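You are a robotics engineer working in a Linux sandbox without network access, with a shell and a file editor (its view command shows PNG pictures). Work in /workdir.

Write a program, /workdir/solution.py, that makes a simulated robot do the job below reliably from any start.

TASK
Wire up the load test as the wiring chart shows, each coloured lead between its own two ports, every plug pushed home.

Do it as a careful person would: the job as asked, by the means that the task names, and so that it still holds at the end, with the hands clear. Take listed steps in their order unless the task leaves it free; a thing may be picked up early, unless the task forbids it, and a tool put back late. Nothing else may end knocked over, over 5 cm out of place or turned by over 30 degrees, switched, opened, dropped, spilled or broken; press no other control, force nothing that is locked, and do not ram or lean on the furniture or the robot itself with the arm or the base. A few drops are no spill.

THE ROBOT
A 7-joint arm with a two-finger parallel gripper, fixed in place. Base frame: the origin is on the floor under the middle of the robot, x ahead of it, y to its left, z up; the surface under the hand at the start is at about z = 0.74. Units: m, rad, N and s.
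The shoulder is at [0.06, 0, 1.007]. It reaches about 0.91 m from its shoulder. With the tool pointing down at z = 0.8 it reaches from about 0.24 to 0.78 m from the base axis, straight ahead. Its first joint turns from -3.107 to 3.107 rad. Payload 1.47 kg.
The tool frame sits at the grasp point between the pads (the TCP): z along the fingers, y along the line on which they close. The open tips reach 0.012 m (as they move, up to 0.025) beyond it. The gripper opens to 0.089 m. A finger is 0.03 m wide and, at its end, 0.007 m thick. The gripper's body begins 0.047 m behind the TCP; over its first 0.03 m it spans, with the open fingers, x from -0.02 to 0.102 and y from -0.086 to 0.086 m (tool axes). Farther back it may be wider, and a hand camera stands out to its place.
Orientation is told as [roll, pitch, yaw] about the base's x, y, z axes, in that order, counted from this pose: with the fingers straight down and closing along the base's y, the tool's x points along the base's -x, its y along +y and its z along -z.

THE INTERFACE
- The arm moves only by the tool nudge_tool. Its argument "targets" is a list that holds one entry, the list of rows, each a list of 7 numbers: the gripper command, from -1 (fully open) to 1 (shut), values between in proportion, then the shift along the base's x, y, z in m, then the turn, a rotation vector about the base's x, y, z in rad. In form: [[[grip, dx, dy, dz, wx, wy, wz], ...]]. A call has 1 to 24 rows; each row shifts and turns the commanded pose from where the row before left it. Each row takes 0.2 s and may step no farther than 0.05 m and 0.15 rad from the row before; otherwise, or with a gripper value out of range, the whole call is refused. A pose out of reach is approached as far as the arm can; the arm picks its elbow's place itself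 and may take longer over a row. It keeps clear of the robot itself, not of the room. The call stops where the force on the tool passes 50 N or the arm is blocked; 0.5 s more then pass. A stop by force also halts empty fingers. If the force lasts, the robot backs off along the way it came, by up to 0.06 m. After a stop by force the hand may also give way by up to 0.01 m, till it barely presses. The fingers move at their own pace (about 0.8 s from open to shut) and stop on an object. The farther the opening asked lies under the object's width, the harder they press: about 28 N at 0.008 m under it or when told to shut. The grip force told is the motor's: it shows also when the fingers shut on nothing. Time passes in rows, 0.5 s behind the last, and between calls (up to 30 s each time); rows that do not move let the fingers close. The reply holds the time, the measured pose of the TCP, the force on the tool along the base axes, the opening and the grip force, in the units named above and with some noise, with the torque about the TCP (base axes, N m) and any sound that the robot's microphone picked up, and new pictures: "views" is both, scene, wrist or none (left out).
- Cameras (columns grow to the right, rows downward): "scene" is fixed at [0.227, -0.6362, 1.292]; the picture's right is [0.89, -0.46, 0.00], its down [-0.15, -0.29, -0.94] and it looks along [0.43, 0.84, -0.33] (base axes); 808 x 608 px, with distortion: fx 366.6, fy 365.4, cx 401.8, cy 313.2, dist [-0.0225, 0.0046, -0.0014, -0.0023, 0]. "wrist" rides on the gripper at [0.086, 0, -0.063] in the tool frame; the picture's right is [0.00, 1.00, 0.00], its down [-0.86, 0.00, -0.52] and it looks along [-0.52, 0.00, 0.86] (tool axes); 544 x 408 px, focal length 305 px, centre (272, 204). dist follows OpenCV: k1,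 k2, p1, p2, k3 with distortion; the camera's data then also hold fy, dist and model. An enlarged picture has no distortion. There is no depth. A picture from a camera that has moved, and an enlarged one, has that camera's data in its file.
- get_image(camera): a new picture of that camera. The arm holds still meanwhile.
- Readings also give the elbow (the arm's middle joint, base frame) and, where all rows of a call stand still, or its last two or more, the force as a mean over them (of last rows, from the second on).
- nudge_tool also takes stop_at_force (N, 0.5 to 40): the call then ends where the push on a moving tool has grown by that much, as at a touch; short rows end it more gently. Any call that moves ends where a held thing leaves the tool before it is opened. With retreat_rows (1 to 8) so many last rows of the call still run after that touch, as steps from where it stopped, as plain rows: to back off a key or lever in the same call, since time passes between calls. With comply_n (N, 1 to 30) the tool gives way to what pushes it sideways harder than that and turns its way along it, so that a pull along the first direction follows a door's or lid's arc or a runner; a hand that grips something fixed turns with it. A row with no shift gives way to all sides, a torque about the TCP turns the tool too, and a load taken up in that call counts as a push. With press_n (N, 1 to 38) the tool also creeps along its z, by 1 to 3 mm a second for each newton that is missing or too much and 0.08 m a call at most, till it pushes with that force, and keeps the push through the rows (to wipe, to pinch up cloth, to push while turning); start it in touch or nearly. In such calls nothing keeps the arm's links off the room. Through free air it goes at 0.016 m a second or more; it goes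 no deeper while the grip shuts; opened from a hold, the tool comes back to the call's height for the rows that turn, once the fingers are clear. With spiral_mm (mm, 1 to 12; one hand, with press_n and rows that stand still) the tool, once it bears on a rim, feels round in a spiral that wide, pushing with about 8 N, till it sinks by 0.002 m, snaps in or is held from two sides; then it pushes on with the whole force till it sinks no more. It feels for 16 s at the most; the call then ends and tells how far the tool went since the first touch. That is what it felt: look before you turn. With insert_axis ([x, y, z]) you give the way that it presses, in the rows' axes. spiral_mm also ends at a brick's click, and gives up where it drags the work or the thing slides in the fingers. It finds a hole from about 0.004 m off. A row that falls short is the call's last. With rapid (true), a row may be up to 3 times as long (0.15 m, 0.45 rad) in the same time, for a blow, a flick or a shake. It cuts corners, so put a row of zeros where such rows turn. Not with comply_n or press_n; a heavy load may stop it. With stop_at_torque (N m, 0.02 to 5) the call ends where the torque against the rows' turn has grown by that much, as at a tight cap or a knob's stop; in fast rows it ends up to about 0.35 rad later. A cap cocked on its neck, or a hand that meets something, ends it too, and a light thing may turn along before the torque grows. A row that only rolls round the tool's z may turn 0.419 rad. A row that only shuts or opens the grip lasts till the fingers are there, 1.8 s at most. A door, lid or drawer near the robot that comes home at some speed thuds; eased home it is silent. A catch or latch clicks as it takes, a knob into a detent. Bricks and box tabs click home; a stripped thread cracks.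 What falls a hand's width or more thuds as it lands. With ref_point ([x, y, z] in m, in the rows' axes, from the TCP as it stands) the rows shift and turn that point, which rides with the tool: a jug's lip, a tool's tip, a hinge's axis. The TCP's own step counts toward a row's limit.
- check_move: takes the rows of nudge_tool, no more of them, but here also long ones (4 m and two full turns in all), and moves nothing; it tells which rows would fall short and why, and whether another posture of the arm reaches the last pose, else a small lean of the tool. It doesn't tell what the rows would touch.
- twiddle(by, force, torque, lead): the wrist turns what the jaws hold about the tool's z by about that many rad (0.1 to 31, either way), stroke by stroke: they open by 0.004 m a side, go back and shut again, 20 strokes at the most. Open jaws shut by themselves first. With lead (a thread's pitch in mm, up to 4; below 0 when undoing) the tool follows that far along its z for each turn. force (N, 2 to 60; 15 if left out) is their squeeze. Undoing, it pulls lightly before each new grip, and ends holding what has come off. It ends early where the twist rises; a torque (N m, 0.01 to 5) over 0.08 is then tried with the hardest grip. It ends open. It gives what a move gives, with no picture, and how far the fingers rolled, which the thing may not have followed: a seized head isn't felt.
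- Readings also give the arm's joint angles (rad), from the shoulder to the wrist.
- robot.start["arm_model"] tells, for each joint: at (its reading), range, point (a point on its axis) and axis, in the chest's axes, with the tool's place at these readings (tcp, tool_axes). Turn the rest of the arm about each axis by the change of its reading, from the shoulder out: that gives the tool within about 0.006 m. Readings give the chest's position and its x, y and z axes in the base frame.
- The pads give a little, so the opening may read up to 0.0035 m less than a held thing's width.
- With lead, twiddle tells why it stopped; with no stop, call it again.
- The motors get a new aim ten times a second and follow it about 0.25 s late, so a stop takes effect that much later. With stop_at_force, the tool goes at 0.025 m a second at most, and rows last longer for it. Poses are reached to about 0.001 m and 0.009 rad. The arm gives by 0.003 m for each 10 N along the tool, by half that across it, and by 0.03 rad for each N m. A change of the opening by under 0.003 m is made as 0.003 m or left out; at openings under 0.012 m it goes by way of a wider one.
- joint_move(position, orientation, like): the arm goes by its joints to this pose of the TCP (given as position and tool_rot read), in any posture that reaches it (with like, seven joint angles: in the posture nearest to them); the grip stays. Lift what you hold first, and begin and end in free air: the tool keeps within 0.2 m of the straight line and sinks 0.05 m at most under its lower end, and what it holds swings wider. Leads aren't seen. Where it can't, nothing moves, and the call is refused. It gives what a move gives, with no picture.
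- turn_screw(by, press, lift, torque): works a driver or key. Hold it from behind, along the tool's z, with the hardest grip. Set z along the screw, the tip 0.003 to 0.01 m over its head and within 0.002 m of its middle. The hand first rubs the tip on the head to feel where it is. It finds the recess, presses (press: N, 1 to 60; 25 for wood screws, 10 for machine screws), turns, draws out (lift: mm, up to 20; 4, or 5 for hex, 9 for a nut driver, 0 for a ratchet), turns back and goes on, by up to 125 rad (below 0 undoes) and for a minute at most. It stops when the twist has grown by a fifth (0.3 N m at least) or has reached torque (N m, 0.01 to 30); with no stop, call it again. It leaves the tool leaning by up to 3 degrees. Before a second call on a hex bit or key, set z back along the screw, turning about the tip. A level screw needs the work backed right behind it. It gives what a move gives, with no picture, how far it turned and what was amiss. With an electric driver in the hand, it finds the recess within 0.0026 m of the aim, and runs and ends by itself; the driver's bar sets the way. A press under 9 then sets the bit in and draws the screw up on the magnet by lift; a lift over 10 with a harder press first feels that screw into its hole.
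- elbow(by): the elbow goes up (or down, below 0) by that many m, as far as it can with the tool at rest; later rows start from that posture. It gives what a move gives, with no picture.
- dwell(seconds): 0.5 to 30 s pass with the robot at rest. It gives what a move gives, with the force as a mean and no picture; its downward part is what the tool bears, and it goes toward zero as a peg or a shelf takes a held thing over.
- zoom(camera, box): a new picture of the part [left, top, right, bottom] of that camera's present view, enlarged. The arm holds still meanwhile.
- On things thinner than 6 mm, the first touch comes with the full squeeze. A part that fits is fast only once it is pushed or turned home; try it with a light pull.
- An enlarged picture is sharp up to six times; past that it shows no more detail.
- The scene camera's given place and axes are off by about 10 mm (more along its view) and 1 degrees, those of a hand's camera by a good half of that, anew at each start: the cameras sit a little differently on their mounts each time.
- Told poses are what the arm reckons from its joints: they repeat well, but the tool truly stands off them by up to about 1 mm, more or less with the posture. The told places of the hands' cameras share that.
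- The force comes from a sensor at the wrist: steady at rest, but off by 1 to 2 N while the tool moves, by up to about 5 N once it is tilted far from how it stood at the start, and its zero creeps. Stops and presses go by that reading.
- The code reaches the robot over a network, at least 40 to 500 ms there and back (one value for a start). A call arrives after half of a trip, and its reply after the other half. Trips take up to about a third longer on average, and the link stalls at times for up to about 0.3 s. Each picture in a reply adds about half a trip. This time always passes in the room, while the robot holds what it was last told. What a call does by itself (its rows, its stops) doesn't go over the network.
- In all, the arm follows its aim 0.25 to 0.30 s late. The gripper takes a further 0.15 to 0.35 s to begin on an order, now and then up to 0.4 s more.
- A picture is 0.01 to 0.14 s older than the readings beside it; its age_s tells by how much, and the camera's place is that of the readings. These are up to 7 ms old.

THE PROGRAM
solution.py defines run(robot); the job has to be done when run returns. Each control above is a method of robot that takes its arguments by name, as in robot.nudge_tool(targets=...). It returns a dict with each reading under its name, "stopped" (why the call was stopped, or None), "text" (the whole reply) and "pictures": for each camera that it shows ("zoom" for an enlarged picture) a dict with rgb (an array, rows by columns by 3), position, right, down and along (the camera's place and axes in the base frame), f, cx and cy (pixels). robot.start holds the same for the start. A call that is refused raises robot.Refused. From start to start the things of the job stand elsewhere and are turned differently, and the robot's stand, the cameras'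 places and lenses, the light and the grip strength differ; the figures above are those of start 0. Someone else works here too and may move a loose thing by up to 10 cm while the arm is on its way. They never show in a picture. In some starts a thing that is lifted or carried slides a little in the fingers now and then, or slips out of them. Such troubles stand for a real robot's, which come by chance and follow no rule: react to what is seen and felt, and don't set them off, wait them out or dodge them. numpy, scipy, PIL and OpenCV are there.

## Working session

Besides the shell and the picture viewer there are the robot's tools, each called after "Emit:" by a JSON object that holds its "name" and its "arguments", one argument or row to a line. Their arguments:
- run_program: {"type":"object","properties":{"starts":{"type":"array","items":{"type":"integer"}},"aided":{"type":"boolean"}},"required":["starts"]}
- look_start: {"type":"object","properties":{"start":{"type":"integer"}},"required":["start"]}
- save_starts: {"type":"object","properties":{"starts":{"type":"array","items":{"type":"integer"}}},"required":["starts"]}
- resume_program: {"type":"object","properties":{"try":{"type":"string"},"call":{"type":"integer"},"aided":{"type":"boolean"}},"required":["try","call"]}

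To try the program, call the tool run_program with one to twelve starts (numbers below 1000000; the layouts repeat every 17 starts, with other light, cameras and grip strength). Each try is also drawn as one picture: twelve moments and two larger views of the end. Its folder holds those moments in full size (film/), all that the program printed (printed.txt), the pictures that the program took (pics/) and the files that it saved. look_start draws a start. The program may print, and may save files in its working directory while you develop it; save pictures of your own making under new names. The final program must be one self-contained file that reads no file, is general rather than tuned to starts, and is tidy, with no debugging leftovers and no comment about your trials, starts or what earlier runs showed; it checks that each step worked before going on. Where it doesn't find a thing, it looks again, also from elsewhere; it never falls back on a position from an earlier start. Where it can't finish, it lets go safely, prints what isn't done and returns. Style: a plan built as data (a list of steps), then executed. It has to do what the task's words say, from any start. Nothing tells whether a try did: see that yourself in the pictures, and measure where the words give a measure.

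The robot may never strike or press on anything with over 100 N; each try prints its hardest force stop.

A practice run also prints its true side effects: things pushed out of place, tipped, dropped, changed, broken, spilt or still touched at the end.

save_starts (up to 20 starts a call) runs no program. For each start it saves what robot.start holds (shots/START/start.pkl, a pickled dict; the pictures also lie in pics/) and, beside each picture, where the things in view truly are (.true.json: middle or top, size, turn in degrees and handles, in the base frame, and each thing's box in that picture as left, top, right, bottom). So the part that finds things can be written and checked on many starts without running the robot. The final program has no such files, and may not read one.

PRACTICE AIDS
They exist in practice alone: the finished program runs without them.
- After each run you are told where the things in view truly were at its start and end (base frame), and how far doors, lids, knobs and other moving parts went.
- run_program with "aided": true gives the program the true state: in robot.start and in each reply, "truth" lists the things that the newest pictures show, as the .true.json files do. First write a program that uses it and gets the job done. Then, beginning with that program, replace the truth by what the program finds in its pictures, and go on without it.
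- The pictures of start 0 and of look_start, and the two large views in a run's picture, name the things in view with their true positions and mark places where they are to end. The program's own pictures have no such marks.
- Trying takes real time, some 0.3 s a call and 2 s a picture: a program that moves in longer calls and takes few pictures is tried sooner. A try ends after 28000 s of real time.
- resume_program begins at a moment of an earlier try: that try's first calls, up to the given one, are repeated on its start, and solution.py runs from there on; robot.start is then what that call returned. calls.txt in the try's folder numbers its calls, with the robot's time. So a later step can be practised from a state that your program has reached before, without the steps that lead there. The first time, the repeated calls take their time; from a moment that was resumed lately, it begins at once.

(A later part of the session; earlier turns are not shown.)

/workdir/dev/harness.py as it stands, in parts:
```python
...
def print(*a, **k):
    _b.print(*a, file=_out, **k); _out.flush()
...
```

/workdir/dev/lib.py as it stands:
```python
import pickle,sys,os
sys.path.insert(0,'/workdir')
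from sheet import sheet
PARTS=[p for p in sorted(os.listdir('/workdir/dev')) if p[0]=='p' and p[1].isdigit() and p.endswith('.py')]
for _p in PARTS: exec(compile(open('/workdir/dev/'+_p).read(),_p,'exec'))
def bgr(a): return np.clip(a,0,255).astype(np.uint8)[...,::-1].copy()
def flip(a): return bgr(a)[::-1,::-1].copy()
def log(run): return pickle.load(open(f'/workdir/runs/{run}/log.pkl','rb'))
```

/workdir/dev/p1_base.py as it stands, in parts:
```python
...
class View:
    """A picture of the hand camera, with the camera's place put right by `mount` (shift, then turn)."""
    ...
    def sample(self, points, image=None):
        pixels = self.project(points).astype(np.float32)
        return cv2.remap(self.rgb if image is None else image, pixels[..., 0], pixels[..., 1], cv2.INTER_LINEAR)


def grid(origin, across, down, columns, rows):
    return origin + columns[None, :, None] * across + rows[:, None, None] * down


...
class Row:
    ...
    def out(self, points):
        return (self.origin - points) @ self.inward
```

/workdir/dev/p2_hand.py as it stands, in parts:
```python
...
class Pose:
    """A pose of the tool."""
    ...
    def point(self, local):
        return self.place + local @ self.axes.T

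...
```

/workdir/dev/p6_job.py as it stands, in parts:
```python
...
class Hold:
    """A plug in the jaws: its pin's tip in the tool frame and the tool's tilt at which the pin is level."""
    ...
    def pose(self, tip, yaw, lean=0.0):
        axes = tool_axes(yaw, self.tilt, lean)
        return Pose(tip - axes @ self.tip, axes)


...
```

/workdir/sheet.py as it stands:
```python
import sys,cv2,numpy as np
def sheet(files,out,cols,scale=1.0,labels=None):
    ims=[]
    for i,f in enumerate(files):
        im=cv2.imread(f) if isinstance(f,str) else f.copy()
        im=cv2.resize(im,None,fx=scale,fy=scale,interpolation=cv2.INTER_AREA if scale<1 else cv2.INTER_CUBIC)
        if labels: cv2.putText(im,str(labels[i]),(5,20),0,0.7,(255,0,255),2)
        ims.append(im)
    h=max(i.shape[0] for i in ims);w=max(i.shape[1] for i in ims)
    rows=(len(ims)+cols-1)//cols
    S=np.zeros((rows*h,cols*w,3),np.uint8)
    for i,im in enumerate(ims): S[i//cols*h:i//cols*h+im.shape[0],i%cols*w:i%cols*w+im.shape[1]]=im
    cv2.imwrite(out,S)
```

```bash
cd /workdir; cat > dev/rep.py <<'E'
import sys,re
only='-f' in sys.argv
for run in [a for a in sys.argv[1:] if a[0]!='-']:
    txt=open(f'/workdir/runs/{run}/out.txt').read(); print('==',run)
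    for blk in txt.split('STEP ')[1:]:
        L=blk.split('\n'); o=L[0].replace("'",'').replace(', True','').replace(', False','')[:12].ljust(12)
        c=re.search(r'\[(\d+)\]',blk); o+=f'#{c.group(1)} ' if c else ''
        m=[l for l in L if l.startswith('>> measure')]
        if m:
            g=re.search(r'(\[.*?\]) yaw (\S+) pitch (\S+) misfit \S+ (\S+)',m[-1]); o+=f'{len(m)}x{g.group(1).replace(" ","")} y{g.group(2)} p{g.group(3)} m{g.group(4)}'
        for l in L:
            if l.startswith('>> grasped'):
                g=re.search(r'dz (\S+) tip \[(\S+), \S+ (\S+)\] tilt (\S+) open (\S+)',l); o+=f' |dz{g.group(1)} tip{g.group(2)},{g.group(3)} t{g.group(4)} o{float(g.group(5))*1e3:.1f}'
        ih=[re.search(r'\[(\S+), \S+ (\S+)\] tilt (\S+)',l).groups() for l in L if l.startswith('>> inhand')]
        if ih: o+=' |'+' '.join(f'{a},{b},{c}' for a,b,c in (ih[0],ih[-1]))
        P=[[float(x) for x in re.search(r'd (\S+) r (\S+) u (\S+)  F (\S+) r (\S+) u (\S+)',l).groups()] for l in L if l.startswith('>> push ')]
        if P:
            t=next((p for p in P if p[3]>2),P[-1]); fr=[p[3] for p in P if 5<p[0]<11]
            o+=f' |c{t[0]} fr{max(fr,default=0)} F{max(p[3] for p in P)} d{P[-1][0]} r{P[-1][1]} u{P[-1][2]}'
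        tr=[l.split(') ',1)[-1] for l in L if l.startswith('TROUBLE')]
        if tr or not only: print(o,*tr)
E
python dev/rep.py 008_start{0,3,9,14,16,5}
```

```text
== 008_start0
(green, 4)  #31 1x[281.2,88.5,-0.5] y-6 p-0.5 m0.04 |dz-1.5 tip-39.2,25.1 t7.9 o12.5 |-9.0,22.3,90 -8.8,21.4,91 |c5.6 fr4.4 F15.6 d18.3 r0.5 u-1.1
(green, 7)  #69 1x[349.5,94.7,-0.3] y-5 p-0.4 m0.04 |dz-1.8 tip-39.2,24.9 t8.4 o12.5 |-8.9,22.1,90 -9.2,21.8,91 |c6.4 fr4.2 F15.5 d18.4 r0.4 u-0.4
(blue, 9)   #104 1x[502.8,103.6,-0.5] y10 p0.1 m0.03 |dz-1.7 tip-39.6,24.9 t7.6 o12.5 |c6.0 fr6.4 F23.4 d18.0 r0.6 u-1.1
(yellow, 1) #140 1x[-4.4,50.6,-1.9] y-8 p2.1 m0.09 |dz-1.8 tip-39.2,27.3 t8.2 o12.5 |-8.5,23.1,90 -8.7,22.6,88 |c6.5 fr4.8 F25.7 d18.2 r0.3 u-2.5
(red, 2)    #178 1x[212.0,65.3,-0.1] y14 p2.5 m0.03 |dz-1.8 tip-39.1,25.3 t7.8 o12.5 |-9.3,23.3,90 -9.4,23.3,88 |c6.1 fr3.7 F22.7 d17.4 r0.5 u-0.6
(blue, 11)  #215 1x[571.1,90.3,-0.4] y14 p0.5 m0.02 |dz-1.2 tip-39.9,25.7 t7.8 o12.5 |c6.3 fr7.2 F20.1 d18.5 r0.7 u-1.1
(orange, 10)#252 1x[716.5,91.0,-0.5] y11 p1.7 m0.03 |dz-1.9 tip-41.2,25.6 t7.6 o12.5 |-11.7,23.2,90 -11.8,22.5,88 |c5.4 fr8.6 F23.0 d17.8 r0.7 u-1.2
(black, 6)  #288 1x[463.8,70.1,-0.3] y-7 p1.3 m0.05 |dz-1.7 tip-39.5,25.4 t7.8 o12.5 |-9.8,23.0,90 -10.1,23.0,88 |c5.6 fr3.2 F18.4 d16.2 r0.5 u-0.2
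(red, 0)    #324 1x[143.4,78.8,-0.6] y0 p0.7 m0.05 |dz-1.7 tip-39.1,25.3 t7.7 o12.5 |-8.9,22.7,90 -8.1,21.9,89 |c6.1 fr7.6 F21.0 d18.4 r0.4 u-0.7
(orange, 8) #363  no loose plug of this colour is in sight
(black, 3)  #383 1x[396.4,59.7,-1.8] y-11 p1.9 m0.06 |dz-1.6 tip-39.8,27.3 t7.9 o12.5 |-9.8,23.4,90 -9.1,23.8,86 |c9.0 fr28.1 F28.1 d19.4 r0.5 u-2.1
(yellow, 5) #419 1x[63.2,60.6,-1.2] y-5 p2.0 m0.09 |dz0.0 tip-39.4,28.4 t8.1 o12.5 |-19.6,26.8,90 -18.5,27.2,87 |c-3.5 fr16.6 F16.6 d7.7 r0.2 u-1.5
== 008_start3
(orange, 8) #32 1x[701.7,144.9,-1.2] y29 p1.7 m0.03 |dz-1.1 tip-38.3,27.1 t8.2 o12.2 |-8.0,23.0,90 -7.8,22.5,89 |c5.7 fr5.5 F16.1 d18.1 r0.4 u-1.5
(orange, 10)#70 1x[774.4,113.8,-1.0] y-57 p1.7 m0.06 |dz-1.3 tip-38.9,26.7 t8.1 o12.2 |-9.7,23.0,90 -9.2,23.2,88 |c5.8 fr4.1 F17.6 d17.4 r0.6 u-0.9
(green, 4)  #108 1x[255.4,76.5,-1.1] y1 p-1.1 m0.04 |dz-0.9 tip-39.2,26.2 t8.1 o12.2 |-9.2,22.2,90 -8.8,21.8,91 |c5.8 fr7.8 F17.0 d19.0 r0.5 u-1.9
(yellow, 1) #144 1x[24.7,90.3,-0.3] y25 p2.4 m0.06 |dz-0.6 tip-39.2,26.9 t8.0 o12.2 |-9.6,24.0,90 -9.0,23.7,88 |c7.0 fr4.3 F21.8 d18.3 r0.3 u-0.8
(blue, 9)   #180 1x[516.0,155.7,-1.0] y4 p-0.2 m0.03 |dz-1.3 tip-39.1,26.0 t8.1 o12.2 |c5.4 fr4.4 F14.0 d18.0 r0.8 u-1.4
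(black, 6)  #218 1x[423.9,135.1,-0.5] y-14 p1.8 m0.08 |dz-1.2 tip-39.1,26.4 t8.1 o12.2 |-10.3,23.3,90 -10.6,23.1,88 |c5.9 fr3.4 F11.0 d16.3 r0.5 u-0.4
(red, 2)    #255 1x[225.7,50.0,-0.7] y-1 p-1.0 m0.04 |dz-1.1 tip-39.2,25.5 t8.0 o12.2 |-8.8,21.9,90 -8.9,21.9,92 |c5.7 fr7.2 F17.9 d17.0 r0.8 u-2.0
(blue, 11)  #291 1x[586.9,149.7,-0.5] y11 p-1.5 m0.10 |dz2.3 tip-39.3,28.7 t8.0 o3.1 the plug is not in the jaws
(green, 7)  #309 1x[333.6,74.2,-0.5] y-33 p-1.6 m0.06 |dz10.0 tip-37.6,36.1 t8.0 o0.0 |-7.4,32.7,90 -7.4,32.7,90 the plug is not in the jaws
(red, 0)    #327 1x[156.3,65.2,-0.4] y-7 p-0.8 m0.17 |dz9.6 tip-35.1,36.1 t8.6 o3.1 |-10.4,33.2,90 -10.4,33.2,90 the plug is not in the jaws
(black, 3)  #359 1x[322.3,106.3,1.8] y-49 p6.0 m0.16 |dz1.1 tip-39.1,27.9 t8.1 o12.9 |-14.7,27.6,89 -15.2,27.9,83 |c-4.9 fr0 F20.7 d-4.3 r-1.8 u-0.3 the plug did not go home
(yellow, 5) #389 1x[88.7,64.4,-1.3] y24 p-0.9 m0.05 |dz-0.7 tip-38.8,26.6 t8.0 o12.2 |-8.2,22.4,90 -7.8,21.9,91 |c2.3 fr0 F17.1 d2.2 r-0.7 u0.6 the plug did not go home
== 008_start9
(black, 3)  #33 1x[372.2,95.2,-1.1] y-23 p2.3 m0.05 |dz-1.2 tip-39.6,27.1 t7.9 o12.3 |-10.6,23.8,90 -10.4,23.6,88 |c6.3 fr4.9 F21.0 d16.7 r0.0 u-1.3
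(black, 6)  #68 1x[434.4,121.7,-1.4] y-22 p1.7 m0.11 |dz-0.7 tip-39.4,27.7 t8.0 o12.3 |-10.0,23.9,90 -9.9,23.7,88 |c5.3 fr6.8 F21.6 d16.6 r-0.1 u-2.2
(yellow, 1) #104 1x[58.3,79.6,-1.1] y-1 p2.9 m0.07 |dz-0.9 tip-39.6,27.6 t8.0 o12.3 |-10.4,24.3,90 -10.4,24.3,87 |c5.9 fr22.7 F22.7 d17.9 r0.1 u-1.6
(green, 4)  #141 1x[199.9,68.0,-2.0] y-16 p-2.7 m0.12 |dz9.8 tip-38.4,37.1 t8.0 o3.2 |-9.4,32.5,90 -9.4,32.5,90 the plug is not in the jaws
(blue, 9)   #157 1x[539.0,163.6,-0.5] y21 p1.0 m0.03 |dz-1.1 tip-40.0,25.9 t7.6 o12.3 |c5.1 fr7.6 F18.0 d16.6 r-0.2 u-1.2
(blue, 11)  #195 1x[594.6,112.0,-1.3] y27 p1.7 m0.03 |dz-1.4 tip-39.2,26.8 t8.0 o12.3 |c2.3 fr4.8 F19.1 d18.5 r0.2 u-2.6
(orange, 10)#232 1x[735.9,147.9,-1.3] y-6 p0.4 m0.03 |dz-1.6 tip-39.1,26.3 t8.1 o12.3 |-9.5,22.5,90 -9.7,22.8,89 |c5.4 fr4.8 F19.4 d17.5 r-0.1 u-1.5
(green, 7)  #268 1x[259.0,82.1,-0.4] y-24 p0.7 m0.05 |dz9.5 tip-37.7,36.5 t8.1 o0.0 |-9.6,33.8,90 -9.6,33.8,90 the plug is not in the jaws
(red, 2)    #286 1x[253.3,116.7,0.6] y-12 p0.7 m0.05 |dz9.7 tip-36.0,35.5 t8.3 o0.0 |-6.4,33.5,90 -6.4,33.5,90 the plug is not in the jaws
(yellow, 5) #302 1x[127.3,80.0,-0.5] y1 p2.3 m0.06 |dz-1.0 tip-39.1,26.5 t8.0 o12.3 |-9.4,23.8,90 -9.3,22.5,88 |c5.4 fr6.4 F19.7 d17.0 r0.2 u-1.3
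(red, 0)    #337 1x[221.3,191.0,-1.8] y14 p2.5 m0.07 |dz8.7 tip-35.1,37.4 t8.3 o3.2 |-6.7,33.3,90 -6.7,33.3,90 the plug is not in the jaws
(orange, 8) #353 1x[660.7,116.1,-1.3] y-7 p0.0 m0.05 |dz3.2 tip-38.0,31.1 t8.5 o12.3 |-8.1,27.0,90 -120.2,81.5,90 the plug is not in the jaws
== 008_start14
(black, 3)  #37 1x[417.2,85.6,0.5] y-10 p3.0 m0.09 |dz-0.6 tip-39.3,26.1 t7.7 o12.4 |-11.1,24.0,90 -11.1,23.7,87 |c0.4 fr0 F17.1 d0.5 r-0.3 u0.9 the plug did not go home
(black, 6)  #68 1x[489.1,99.7,0.1] y-49 p3.1 m0.07 |dz0.6 tip-39.6,27.8 t7.6 o12.4 |-10.3,25.1,90 -10.8,24.8,89 |c6.3 fr3.5 F16.7 d17.4 r-0.2 u-0.3
(orange, 8) #104 1x[680.7,145.9,0.2] y19 p1.6 m0.03 |dz-0.4 tip-39.1,26.2 t8.0 o12.4 |-10.4,23.5,90 -10.6,22.6,89 |c5.7 fr4.4 F19.3 d17.0 r-0.4 u-0.1
(orange, 10)#142 1x[743.3,135.5,-3.0] y-57 p3.3 m0.07 |dz-0.4 tip-38.8,30.1 t8.1 o12.4 |-8.5,23.9,90 -7.7,23.5,93 |c2.3 fr0 F16.6 d2.4 r1.5 u0.2 the plug did not go home
(blue, 11)  #175 1x[644.6,55.8,-1.2] y-4 p-2.1 m0.06 |dz-0.5 tip-38.5,26.1 t7.9 o12.4 |c1.0 fr0 F17.9 d1.2 r2.7 u-1.9 the plug did not go home
(green, 7)  #208 1x[370.8,148.2,-1.0] y-10 p-1.1 m0.04 |dz-0.3 tip-39.1,26.4 t7.7 o12.4 |-8.9,22.2,90 -9.2,21.9,94 |c1.9 fr4.8 F23.3 d18.8 r-0.4 u-2.9
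(red, 2)    #245 1x[198.8,116.8,-0.8] y-38 p-0.3 m0.05 |dz-0.4 tip-39.3,26.7 t8.1 o12.4 |-9.1,22.5,90 -14.4,99.8,90 the plug is not in the jaws
(green, 4)  #267 1x[300.8,136.0,-0.3] y-18 p-1.0 m0.02 |dz-0.5 tip-39.2,25.8 t8.1 o12.4 |-10.0,22.2,90 -9.6,21.5,91 |c3.2 fr3.4 F10.5 d17.0 r-0.4 u-1.1
(yellow, 1) #302 1x[-23.0,172.1,-0.3] y22 p2.3 m0.05 |dz-0.3 tip-39.6,27.3 t8.0 o12.4 |-11.2,24.1,90 -10.3,24.1,87 |c6.1 fr4.2 F16.3 d16.2 r-0.6 u-0.6
(blue, 9)   #337 1x[578.2,46.8,-1.1] y-6 p1.4 m0.04 |dz-0.6 tip-39.0,27.1 t7.7 o12.4 |c6.4 fr4.6 F17.7 d17.5 r-0.4 u-1.7
(red, 0)    #374 1x[145.3,74.8,-1.1] y-38 p2.1 m0.03 |dz-0.5 tip-39.1,27.9 t8.3 o12.4 |-9.3,23.4,90 -9.5,23.8,88 |c5.9 fr6.4 F18.9 d18.4 r-0.4 u-1.5
(yellow, 5) #413 1x[21.2,78.8,-0.4] y15 p-5.0 m0.12 |dz8.1 tip-37.7,33.1 t8.3 o8.8 |-11.2,29.2,90 -11.2,29.2,90 the plug is not in the jaws
== 008_start16
(blue, 9)   #33 1x[490.3,88.4,-0.9] y16 p-0.5 m0.04 |dz-0.2 tip-39.0,26.7 t7.8 o12.4 |c2.6 fr2.5 F8.3 d18.4 r0.4 u-1.5
(blue, 11)  #68 1x[555.6,68.7,-1.1] y17 p-0.2 m0.04 |dz-0.2 tip-39.5,27.3 t8.0 o12.4 |c2.9 fr4.4 F13.4 d18.9 r0.5 u-1.9
(red, 2)    #104 1x[163.1,133.0,-1.3] y-8 p-0.0 m0.04 |dz-0.4 tip-39.2,27.3 t8.1 o12.4 |-8.5,22.3,90 -8.6,22.6,90 |c6.1 fr7.0 F14.8 d18.2 r0.6 u-1.3
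(green, 4)  #142 1x[263.6,117.7,-1.6] y-5 p-3.3 m0.08 |dz-0.3 tip-38.5,26.4 t7.9 o12.4 |-7.4,21.0,90 -7.6,20.8,93 |c2.4 fr7.0 F22.3 d18.2 r0.6 u-3.7
(orange, 10)#180 1x[580.5,155.1,-0.4] y14 p0.8 m0.03 |dz-0.3 tip-39.9,26.9 t8.0 o12.4 |-9.8,22.9,90 -9.8,22.5,89 |c5.5 fr5.3 F16.6 d16.9 r0.6 u-0.6
(green, 7)  #218 1x[332.6,123.8,-1.4] y-1 p-2.3 m0.08 |dz-0.2 tip-38.6,26.7 t8.0 o12.4 |-8.5,21.5,90 -7.5,21.7,93 |c1.9 fr0 F19.4 d1.9 r-1.1 u0.5 the plug did not go home
(black, 6)  #252 1x[442.9,86.5,-1.6] y-13 p1.3 m0.06 |dz0.7 tip-39.3,29.1 t7.9 o12.4 |-9.0,24.0,90 -9.2,23.9,89 |c2.9 fr3.2 F14.7 d18.4 r0.6 u-1.8
(yellow, 1) #288 1x[-42.7,142.9,-1.6] y-3 p0.5 m0.06 |dz-0.4 tip-39.0,27.7 t7.9 o12.4 |-9.4,22.6,90 -9.3,22.1,90 |c5.9 fr7.0 F21.2 d17.2 r0.4 u-2.0
(red, 0)    #327 1x[92.9,120.9,-0.6] y-20 p-0.1 m0.04 |dz-0.1 tip-39.0,26.9 t8.1 o12.9 |-9.4,22.6,90 -9.2,21.9,90 |c3.0 fr4.0 F13.4 d17.6 r0.5 u-1.5
(orange, 8) #363 1x[650.9,137.2,-1.3] y27 p-0.7 m0.17 |dz10.5 tip-35.2,37.8 t8.5 o3.2 |-4.4,32.5,90 -4.4,32.5,90 the plug is not in the jaws
(black, 3)  #381  the plug lies where the hand cannot take it
(yellow, 5) #385  no loose plug of this colour is in sight
== 008_start5
(red, 2)    #29 1x[147.6,103.5,-1.1] y4 p0.6 m0.03 |dz-0.8 tip-39.3,27.0 t8.1 o12.5 |-11.0,22.4,90 -10.9,22.2,89 |c3.2 fr2.9 F9.4 d17.3 r-0.2 u-1.3
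(green, 4)  #64 1x[221.6,97.0,-1.6] y-15 p-1.6 m0.05 |dz-0.8 tip-39.0,26.4 t7.8 o12.5 |-9.9,21.3,90 -9.6,21.0,91 |c2.8 fr6.3 F19.3 d19.6 r-0.3 u-2.9
(blue, 9)   #101 1x[527.5,58.1,-0.3] y-22 p0.4 m0.05 |dz0.6 tip-39.7,27.8 t8.3 o12.5 |c3.9 fr5.8 F18.1 d18.1 r-0.2 u-0.4
(yellow, 1) #137 1x[-0.4,157.1,-2.0] y-15 p0.1 m0.05 |dz-0.7 tip-39.0,27.8 t8.2 o12.5 |-10.8,22.3,90 -10.6,21.4,90 |c3.0 fr5.1 F17.9 d19.0 r-0.6 u-3.0
(blue, 11)  #177 1x[593.3,76.0,-0.8] y-19 p-0.1 m0.06 |dz-1.0 tip-39.0,26.2 t8.0 o12.5 |c5.6 fr3.6 F10.2 d16.7 r-0.8 u-1.3
(red, 0)    #214 1x[77.7,73.0,-0.8] y4 p-0.5 m0.03 |dz-1.0 tip-40.1,26.2 t8.1 o12.5 |-12.3,21.9,90 -12.2,21.7,90 |c6.7 fr4.2 F14.2 d18.5 r-0.1 u-1.4
(black, 6)  #252 1x[455.5,83.7,-0.1] y-28 p-1.1 m0.04 |dz-1.0 tip-39.1,25.0 t7.9 o12.5 |-11.7,21.5,90 -10.9,21.0,91 |c2.0 fr3.2 F9.5 d17.3 r-0.2 u-1.0
(green, 7)  #286 1x[286.4,118.8,-0.2] y-11 p-1.8 m0.05 |dz-0.6 tip-39.9,25.4 t8.1 o12.7 |-11.7,21.6,90 -10.8,22.7,92 |c6.3 fr6.5 F15.5 d18.0 r-0.5 u-0.4
(orange, 10)#322 1x[768.2,101.7,-2.2] y-2 p-1.6 m0.07 |dz-1.0 tip-38.4,27.0 t8.1 o12.5 |-9.3,21.1,90 -9.2,21.4,92 |c2.0 fr0 F16.4 d2.0 r0.5 u-0.4 the plug did not go home
(black, 3)  #355 1x[396.0,64.3,0.7] y17 p-1.2 m0.06 |dz0.6 tip-38.8,26.0 t8.3 o12.7 |-10.7,22.0,91 -9.0,23.7,95 |c2.5 fr0 F16.1 d2.9 r132.1 u-26.2 the plug did not go home
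(orange, 8) #388 1x[618.0,47.6,-0.1] y-8 p0.6 m0.05 |dz-0.9 tip-39.5,25.6 t7.7 o12.5 |-11.4,22.3,90 -11.0,22.0,90 |c6.6 fr3.7 F10.2 d17.8 r-0.7 u-0.1
(yellow, 5) #425 1x[71.8,174.5,-1.4] y6 p-0.0 m0.04 |dz-1.1 tip-38.6,26.5 t8.0 o12.7 |-10.5,21.8,90 -10.4,21.4,90 |c2.5 fr7.0 F19.8 d18.4 r-0.4 u-2.3
```

```bash
cd /workdir; cat > dev/pics.py <<'E'
exec(open('/workdir/dev/lib.py').read())
# usage: pics.py cols scale run:call+k,k ... (k-th pictures from that call on)
ims=[];labs=[]
for a in sys.argv[3:]:
    run,rest=a.split(':'); L=log(run)
    c,ks=rest.split('+')
    I=[i for i,(n,k,r) in enumerate(L) if r.get('pictures') and i>=int(c)]
    for k in ks.split(','):
        i=I[int(k)]; ims.append(flip(list(L[i][2]['pictures'].values())[0]['rgb'])); labs.append(f'{run[9:]}:{i}')
sheet(ims,'/workdir/v/a.png',int(sys.argv[1]),float(sys.argv[2]),labs)
E
python dev/pics.py 4 .7 008_start9:141+0,2 008_start9:268+0,2 008_start9:286+0,2 008_start9:337+0,2 008_start3:309+0,2 008_start16:363+0,2; grep -A14 "STEP ('green', 7" runs/008_start9/out.txt | cut -c1-200 | tail -6;  grep -n -B3 -A1 -i "passed\|blocked\|50 N" runs/008_start{3,5}/out.txt | cut -c1-330
```

```text
>> measure green [259.0, 82.1, -0.4] yaw -24 pitch 0.7 misfit 0.04 0.05 truth along -10.1 lat -0.1 z 0.746 tilt 90
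   [276] t=343.0 nudge [ -1.1  -0.6 -39.8]  -> [0.2529, 0.5432, 0.7847] [0.001, -0.154, 0.375] F[-0.4, -0.3, 0.0] o0.0239 g0.0 q7=-2.075 ez=1.2321 
   [277] t=344.2 nudge [ 0.4  0.5 -8.3]  -> [0.253, 0.5441, 0.7777] [0.0, -0.154, 0.377] F[-1.0, -2.2, 3.5] o0.0243 g1.0 q7=-2.07 ez=1.2279 
   [278] t=345.4 nudge [  0.3  -0.4 -11.3] {'stop_at_force': 3} -> [0.2531, 0.5442, 0.7779] [0.0, -0.154, 0.377] F[-0.1, -1.3, 1.3] o0.0239 g0.6 q7=-2.07 ez=1.228 stopped in row 3: the force on the to
   [279] t=346.2 nudge [0.  0.  0.5]  -> [0.2531, 0.5441, 0.7779] [0.0, -0.154, 0.377] F[0.2, -0.7, 0.6] o0.0239 g0.5 q7=-2.07 ez=1.2292 
   [280] t=347.4 nudge [0. 0. 0.]  -> [0.2533, 0.544, 0.778] [0.0, -0.154, 0.366] F[0.1, -0.5, 0.1] o0.0 g22.0 q7=-2.061 ez=1.2281  mean force: [-0.26, -0.82, 0.97]
runs/008_start3/out.txt-376-   [267] get_image  
runs/008_start3/out.txt-377-   [268] zoom [182, 230, 364, 366] 
runs/008_start3/out.txt-378->> inhand grasped [-8.8, 0.3, 21.9] tilt 90
runs/008_start3/out.txt:379:   [269] t=374.8 nudge [ 0.   0.  75.5]  -> [0.3232, 0.5087, 0.7827] [-0.003, -0.058, 0.777] F[1.3, -0.1, -2.0] o0.0122 g27.5 q7=-2.653 ez=1.2269 stopped in row 4: the force on the tool passed its limit at 53 N (the readings are from after the stop); the commanded pose is now the measured one stops so
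runs/008_start3/out.txt-380-   [270] t=376.5 nudge [-113.6    6.    59.5]  -> [0.2109, 0.5143, 0.8429] [-0.002, -0.14, 0.785] F[2.5, -0.2, -1.4] o0.0122 g27.8 q7=-2.421 ez=1.269  stops so far: 1, the hardest at 53 N
--
runs/008_start5/out.txt-527-   [370] zoom [187, 223, 368, 359] 
runs/008_start5/out.txt-528->> inhand grasped [-10.7, -0.2, 22.0] tilt 91
runs/008_start5/out.txt-529-   [371] t=476.9 nudge [ 0.   0.  74.2]  -> [0.5303, 0.0111, 0.8441] [0.0, -0.12, 0.29] F[0.3, -0.8, -4.0] o0.0127 g28.2 q7=-2.875 ez=1.25 
runs/008_start5/out.txt:530:   [372] t=479.6 nudge [-69.7 208.5  -2.4]  -> [0.5067, 0.0821, 0.833] [-0.045, -0.127, 0.044] F[5.1, -10.8, -5.0] o0.0127 g27.9 q7=-2.431 ez=1.271 stopped in row 6: the force on the tool passed its limit at 56 N (the readings are from after the stop); the commanded pose is now the measured one stops 
runs/008_start5/out.txt-531-   [373] get_image  
runs/008_start5/out.txt-532-   [374] zoom [188, 223, 369, 359] 
runs/008_start5/out.txt-533->> inhand carried [-10.3, -0.6, 23.6] tilt 91
runs/008_start5/out.txt:534:   [375] t=482.1 nudge [ 45.9 137.6 -25.8]  -> [0.5427, 0.1022, 0.8009] [-0.113, -0.11, -0.155] F[-0.3, -14.1, 1.6] o0.0127 g28.1 q7=-2.135 ez=1.2471 stopped in row 8: the arm was blocked; the commanded pose is now the measured one stops so far: 2, the hardest at 56 N
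runs/008_start5/out.txt:535:   [376] t=483.4 nudge [ 12.9 117.5   6.3]  -> [0.5609, 0.1019, 0.7814] [-0.15, -0.105, -0.187] F[-3.5, -13.2, 3.7] o0.0125 g28.3 q7=-2.086 ez=1.2311 stopped in row 3: the force on the tool passed its limit at 57 N (the readings are from after the stop); the commanded pose is now the measured one stop
runs/008_start5/out.txt-536-   [377] t=484.5 nudge [0. 0. 0.]  -> [0.5615, 0.1001, 0.7833] [-0.148, -0.107, -0.189] F[-4.1, -13.1, 3.6] o0.0125 g28.1 q7=-2.087 ez=1.2323  mean force: [-4.3, -13.22, 3.41] stops so far: 3, the hardest at 57 N
```

View /workdir/v/a.png

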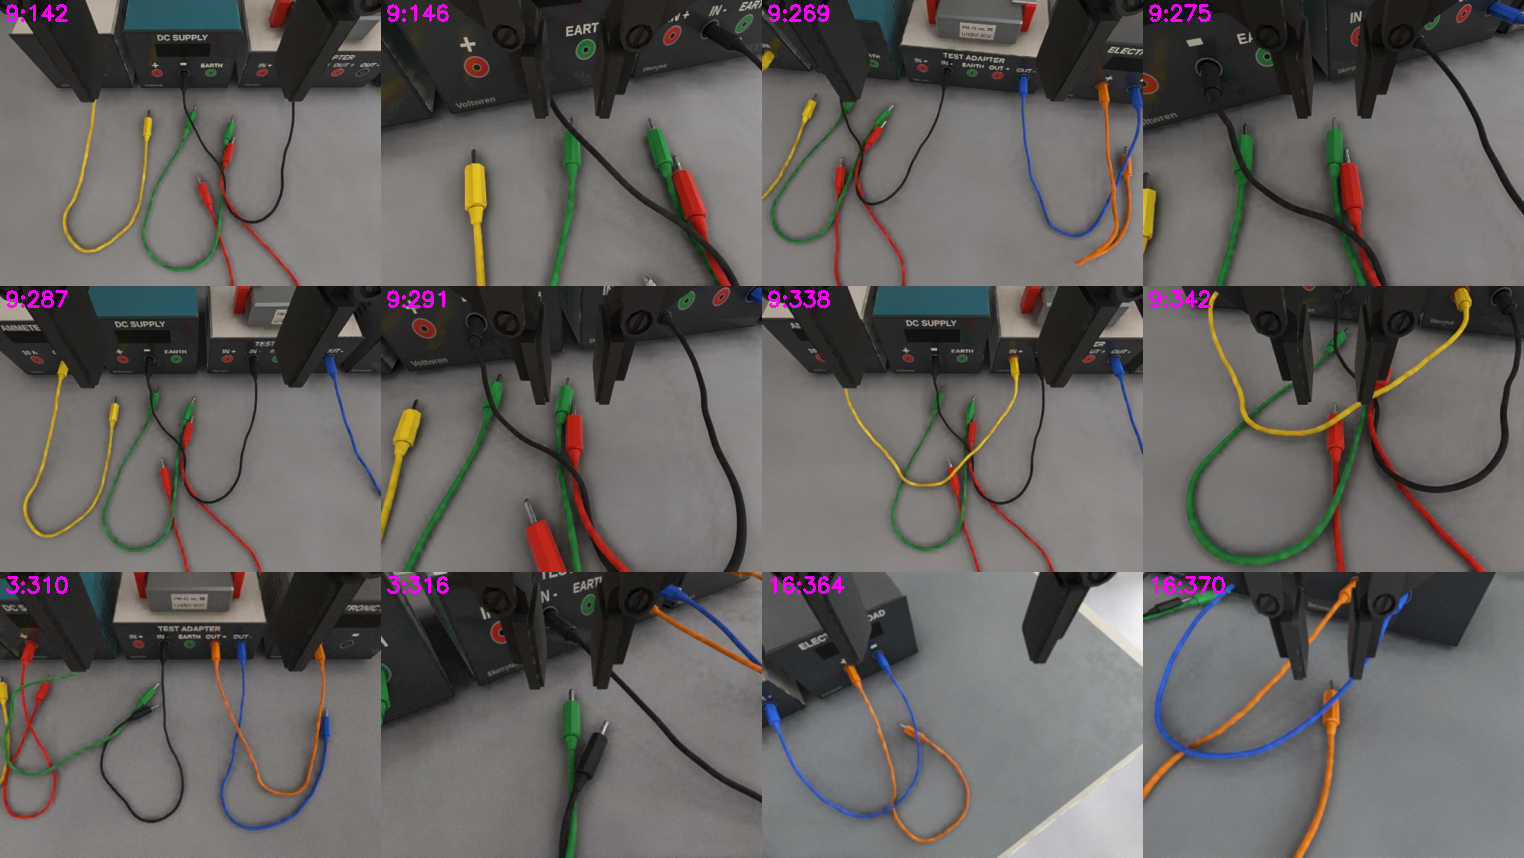

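```bash
cd /workdir; python dev/pics.py 4 .7 008_start3:255+0,2,3,5 008_start5:355+0,2,3,5 ; python - <<'E'
import cv2
a=cv2.imread('/workdir/v/a.png')
import glob
print(sorted(glob.glob('/workdir/runs/008_start5/film/*')))
b=[cv2.imread(f) for f in [sorted(glob.glob(f'/workdir/runs/008_start{s}/film/*.png'))[-1] for s in (0,5)]]
b=cv2.hconcat([cv2.resize(x,(a.shape[1]//2,int(x.shape[0]*(a.shape[1]//2)/x.shape[1]))) for x in b])
cv2.imwrite('/workdir/v/a.png',cv2.vconcat([a[:,:b.shape[1]],b]))
E
```

```text
['/workdir/runs/008_start5/film/00_0s.png', '/workdir/runs/008_start5/film/01_25s.png', '/workdir/runs/008_start5/film/02_62s.png', '/workdir/runs/008_start5/film/03_83s.png', '/workdir/runs/008_start5/film/04_106s.png', '/workdir/runs/008_start5/film/05_149s.png', '/workdir/runs/008_start5/film/06_185s.png', '/workdir/runs/008_start5/film/07_263s.png', '/workdir/runs/008_start5/film/08_331s.png', '/workdir/runs/008_start5/film/09_413s.png', '/workdir/runs/008_start5/film/10_571s.png', '/workdir/runs/008_start5/film/11_610s.png']
```

View /workdir/v/a.png

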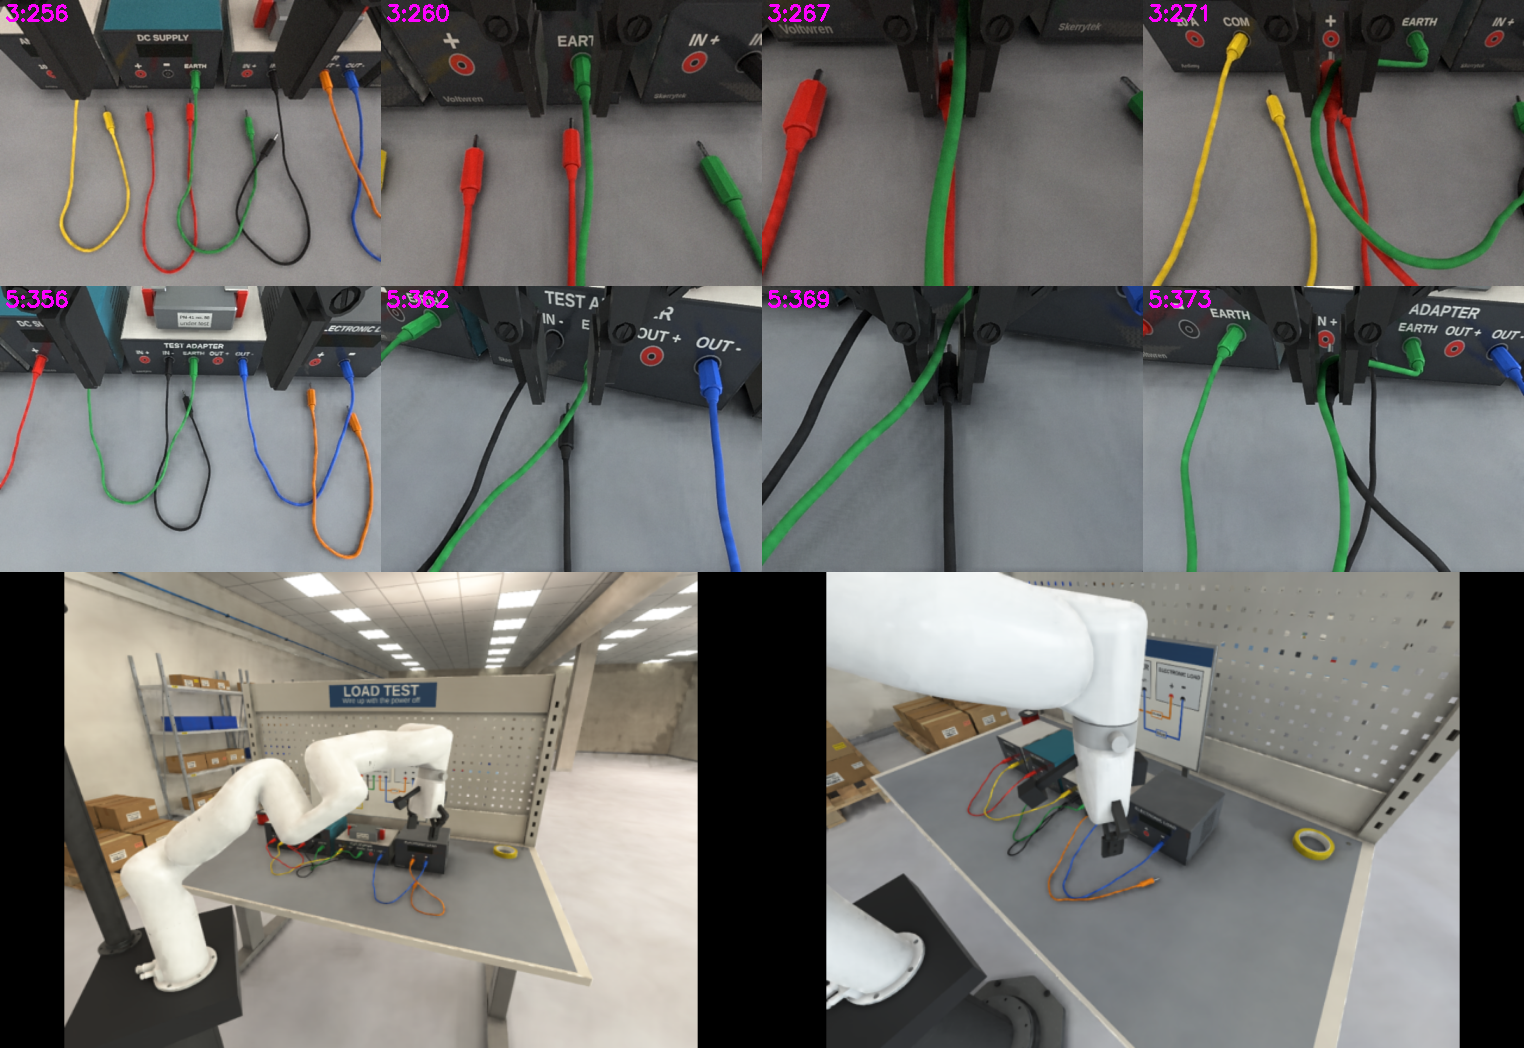

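```bash
cd /workdir; cat > dev/t7.py <<'E'
exec(open('/workdir/dev/lib.py').read())
ims=[];labs=[]
for run,calls in (('008_start0',(31,140,288,419)),('008_start14',(37,142,175,374)),('008_start5',(101,252)),('008_start9',(33,232))):
    L=log(run); E=pickle.load(open(f'/workdir/runs/{run}/events.pkl','rb'))
    for c in calls:
        ev=[e for e in E if e[1]>c and e[0] in('grasped','carried','before')][:3]
        col=[]
        for e in ev:
            im=flip(L[e[1]-1][2]['pictures']['zoom']['rgb']); col.append(im[:,272-85:272+85])
        ims.append(np.hstack(col)); labs.append(f'{run[9:]}:{c}')
sheet(ims,'/workdir/v/a.png',4,.75,labs)
E
python dev/t7.py
```

```text
(no output)
```

View /workdir/v/a.png

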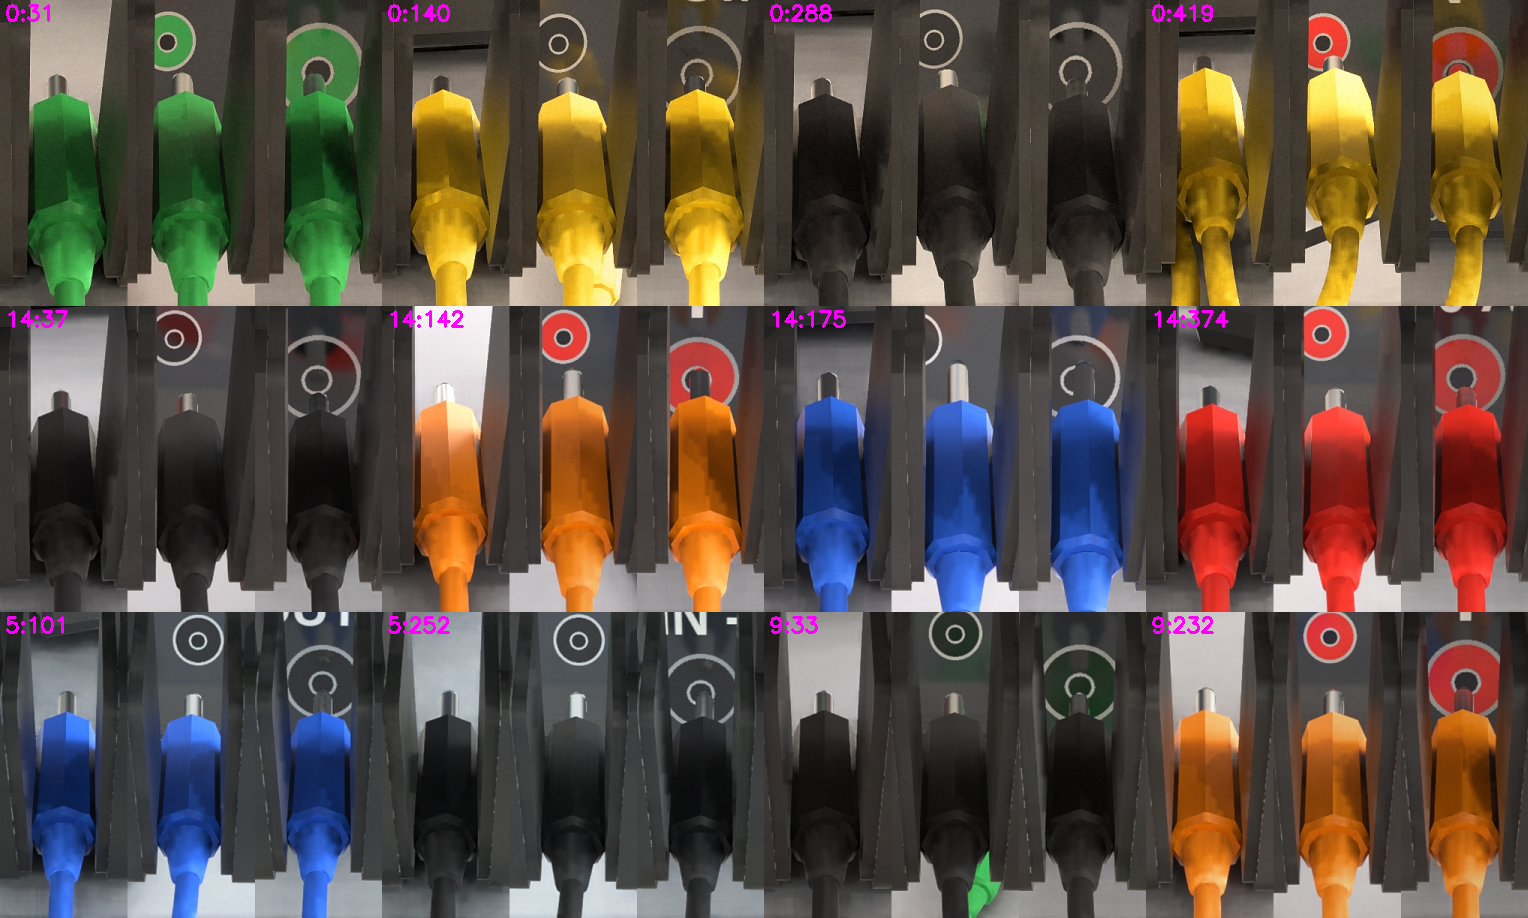

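```bash
cd /workdir; cat > dev/t8.py <<'E'
exec(open('/workdir/dev/lib.py').read())
def edges(view,pose,hold):
    """returns s of shoulder edge and pin end in the plug's plane, from tip"""
    cell=.0001
    axis=pose.axes@np.array([-np.cos(hold.tilt),0,np.sin(hold.tilt)])
    ss=np.arange(-.028,.024,cell*2); ts=np.arange(-.0048,.00481,cell*2)
    pts=grid(pose.point(hold.tip),pose.axes[:,1],axis,ts,ss)
    return view.sample(pts),ss,ts
ims=[]
for run in ('008_start0','008_start14','008_start5','008_start9'):
    L=log(run); E=pickle.load(open(f'/workdir/runs/{run}/events.pkl','rb')); m=E[0][2]['mount']
    col=[]
    for e in E:
        if e[0]=='grasped' and L[e[1]-3][2]['opening']>.011:
            v=View(L[e[1]-1][2]['pictures']['zoom'],m); i=e[2]
            p,ss,ts=edges(v,Pose(i['place'],i['axes']),Hold(i['tip'],i['tilt']))
            im=bgr(p)[::-1].copy(); im[len(ss)-1-140,:6]=(255,0,255)
            col.append(im)
    ims.append(np.hstack(col))
sheet(ims,'v/a.png',2,1.3)
E
python dev/t8.py
```

```text
(no output)
```

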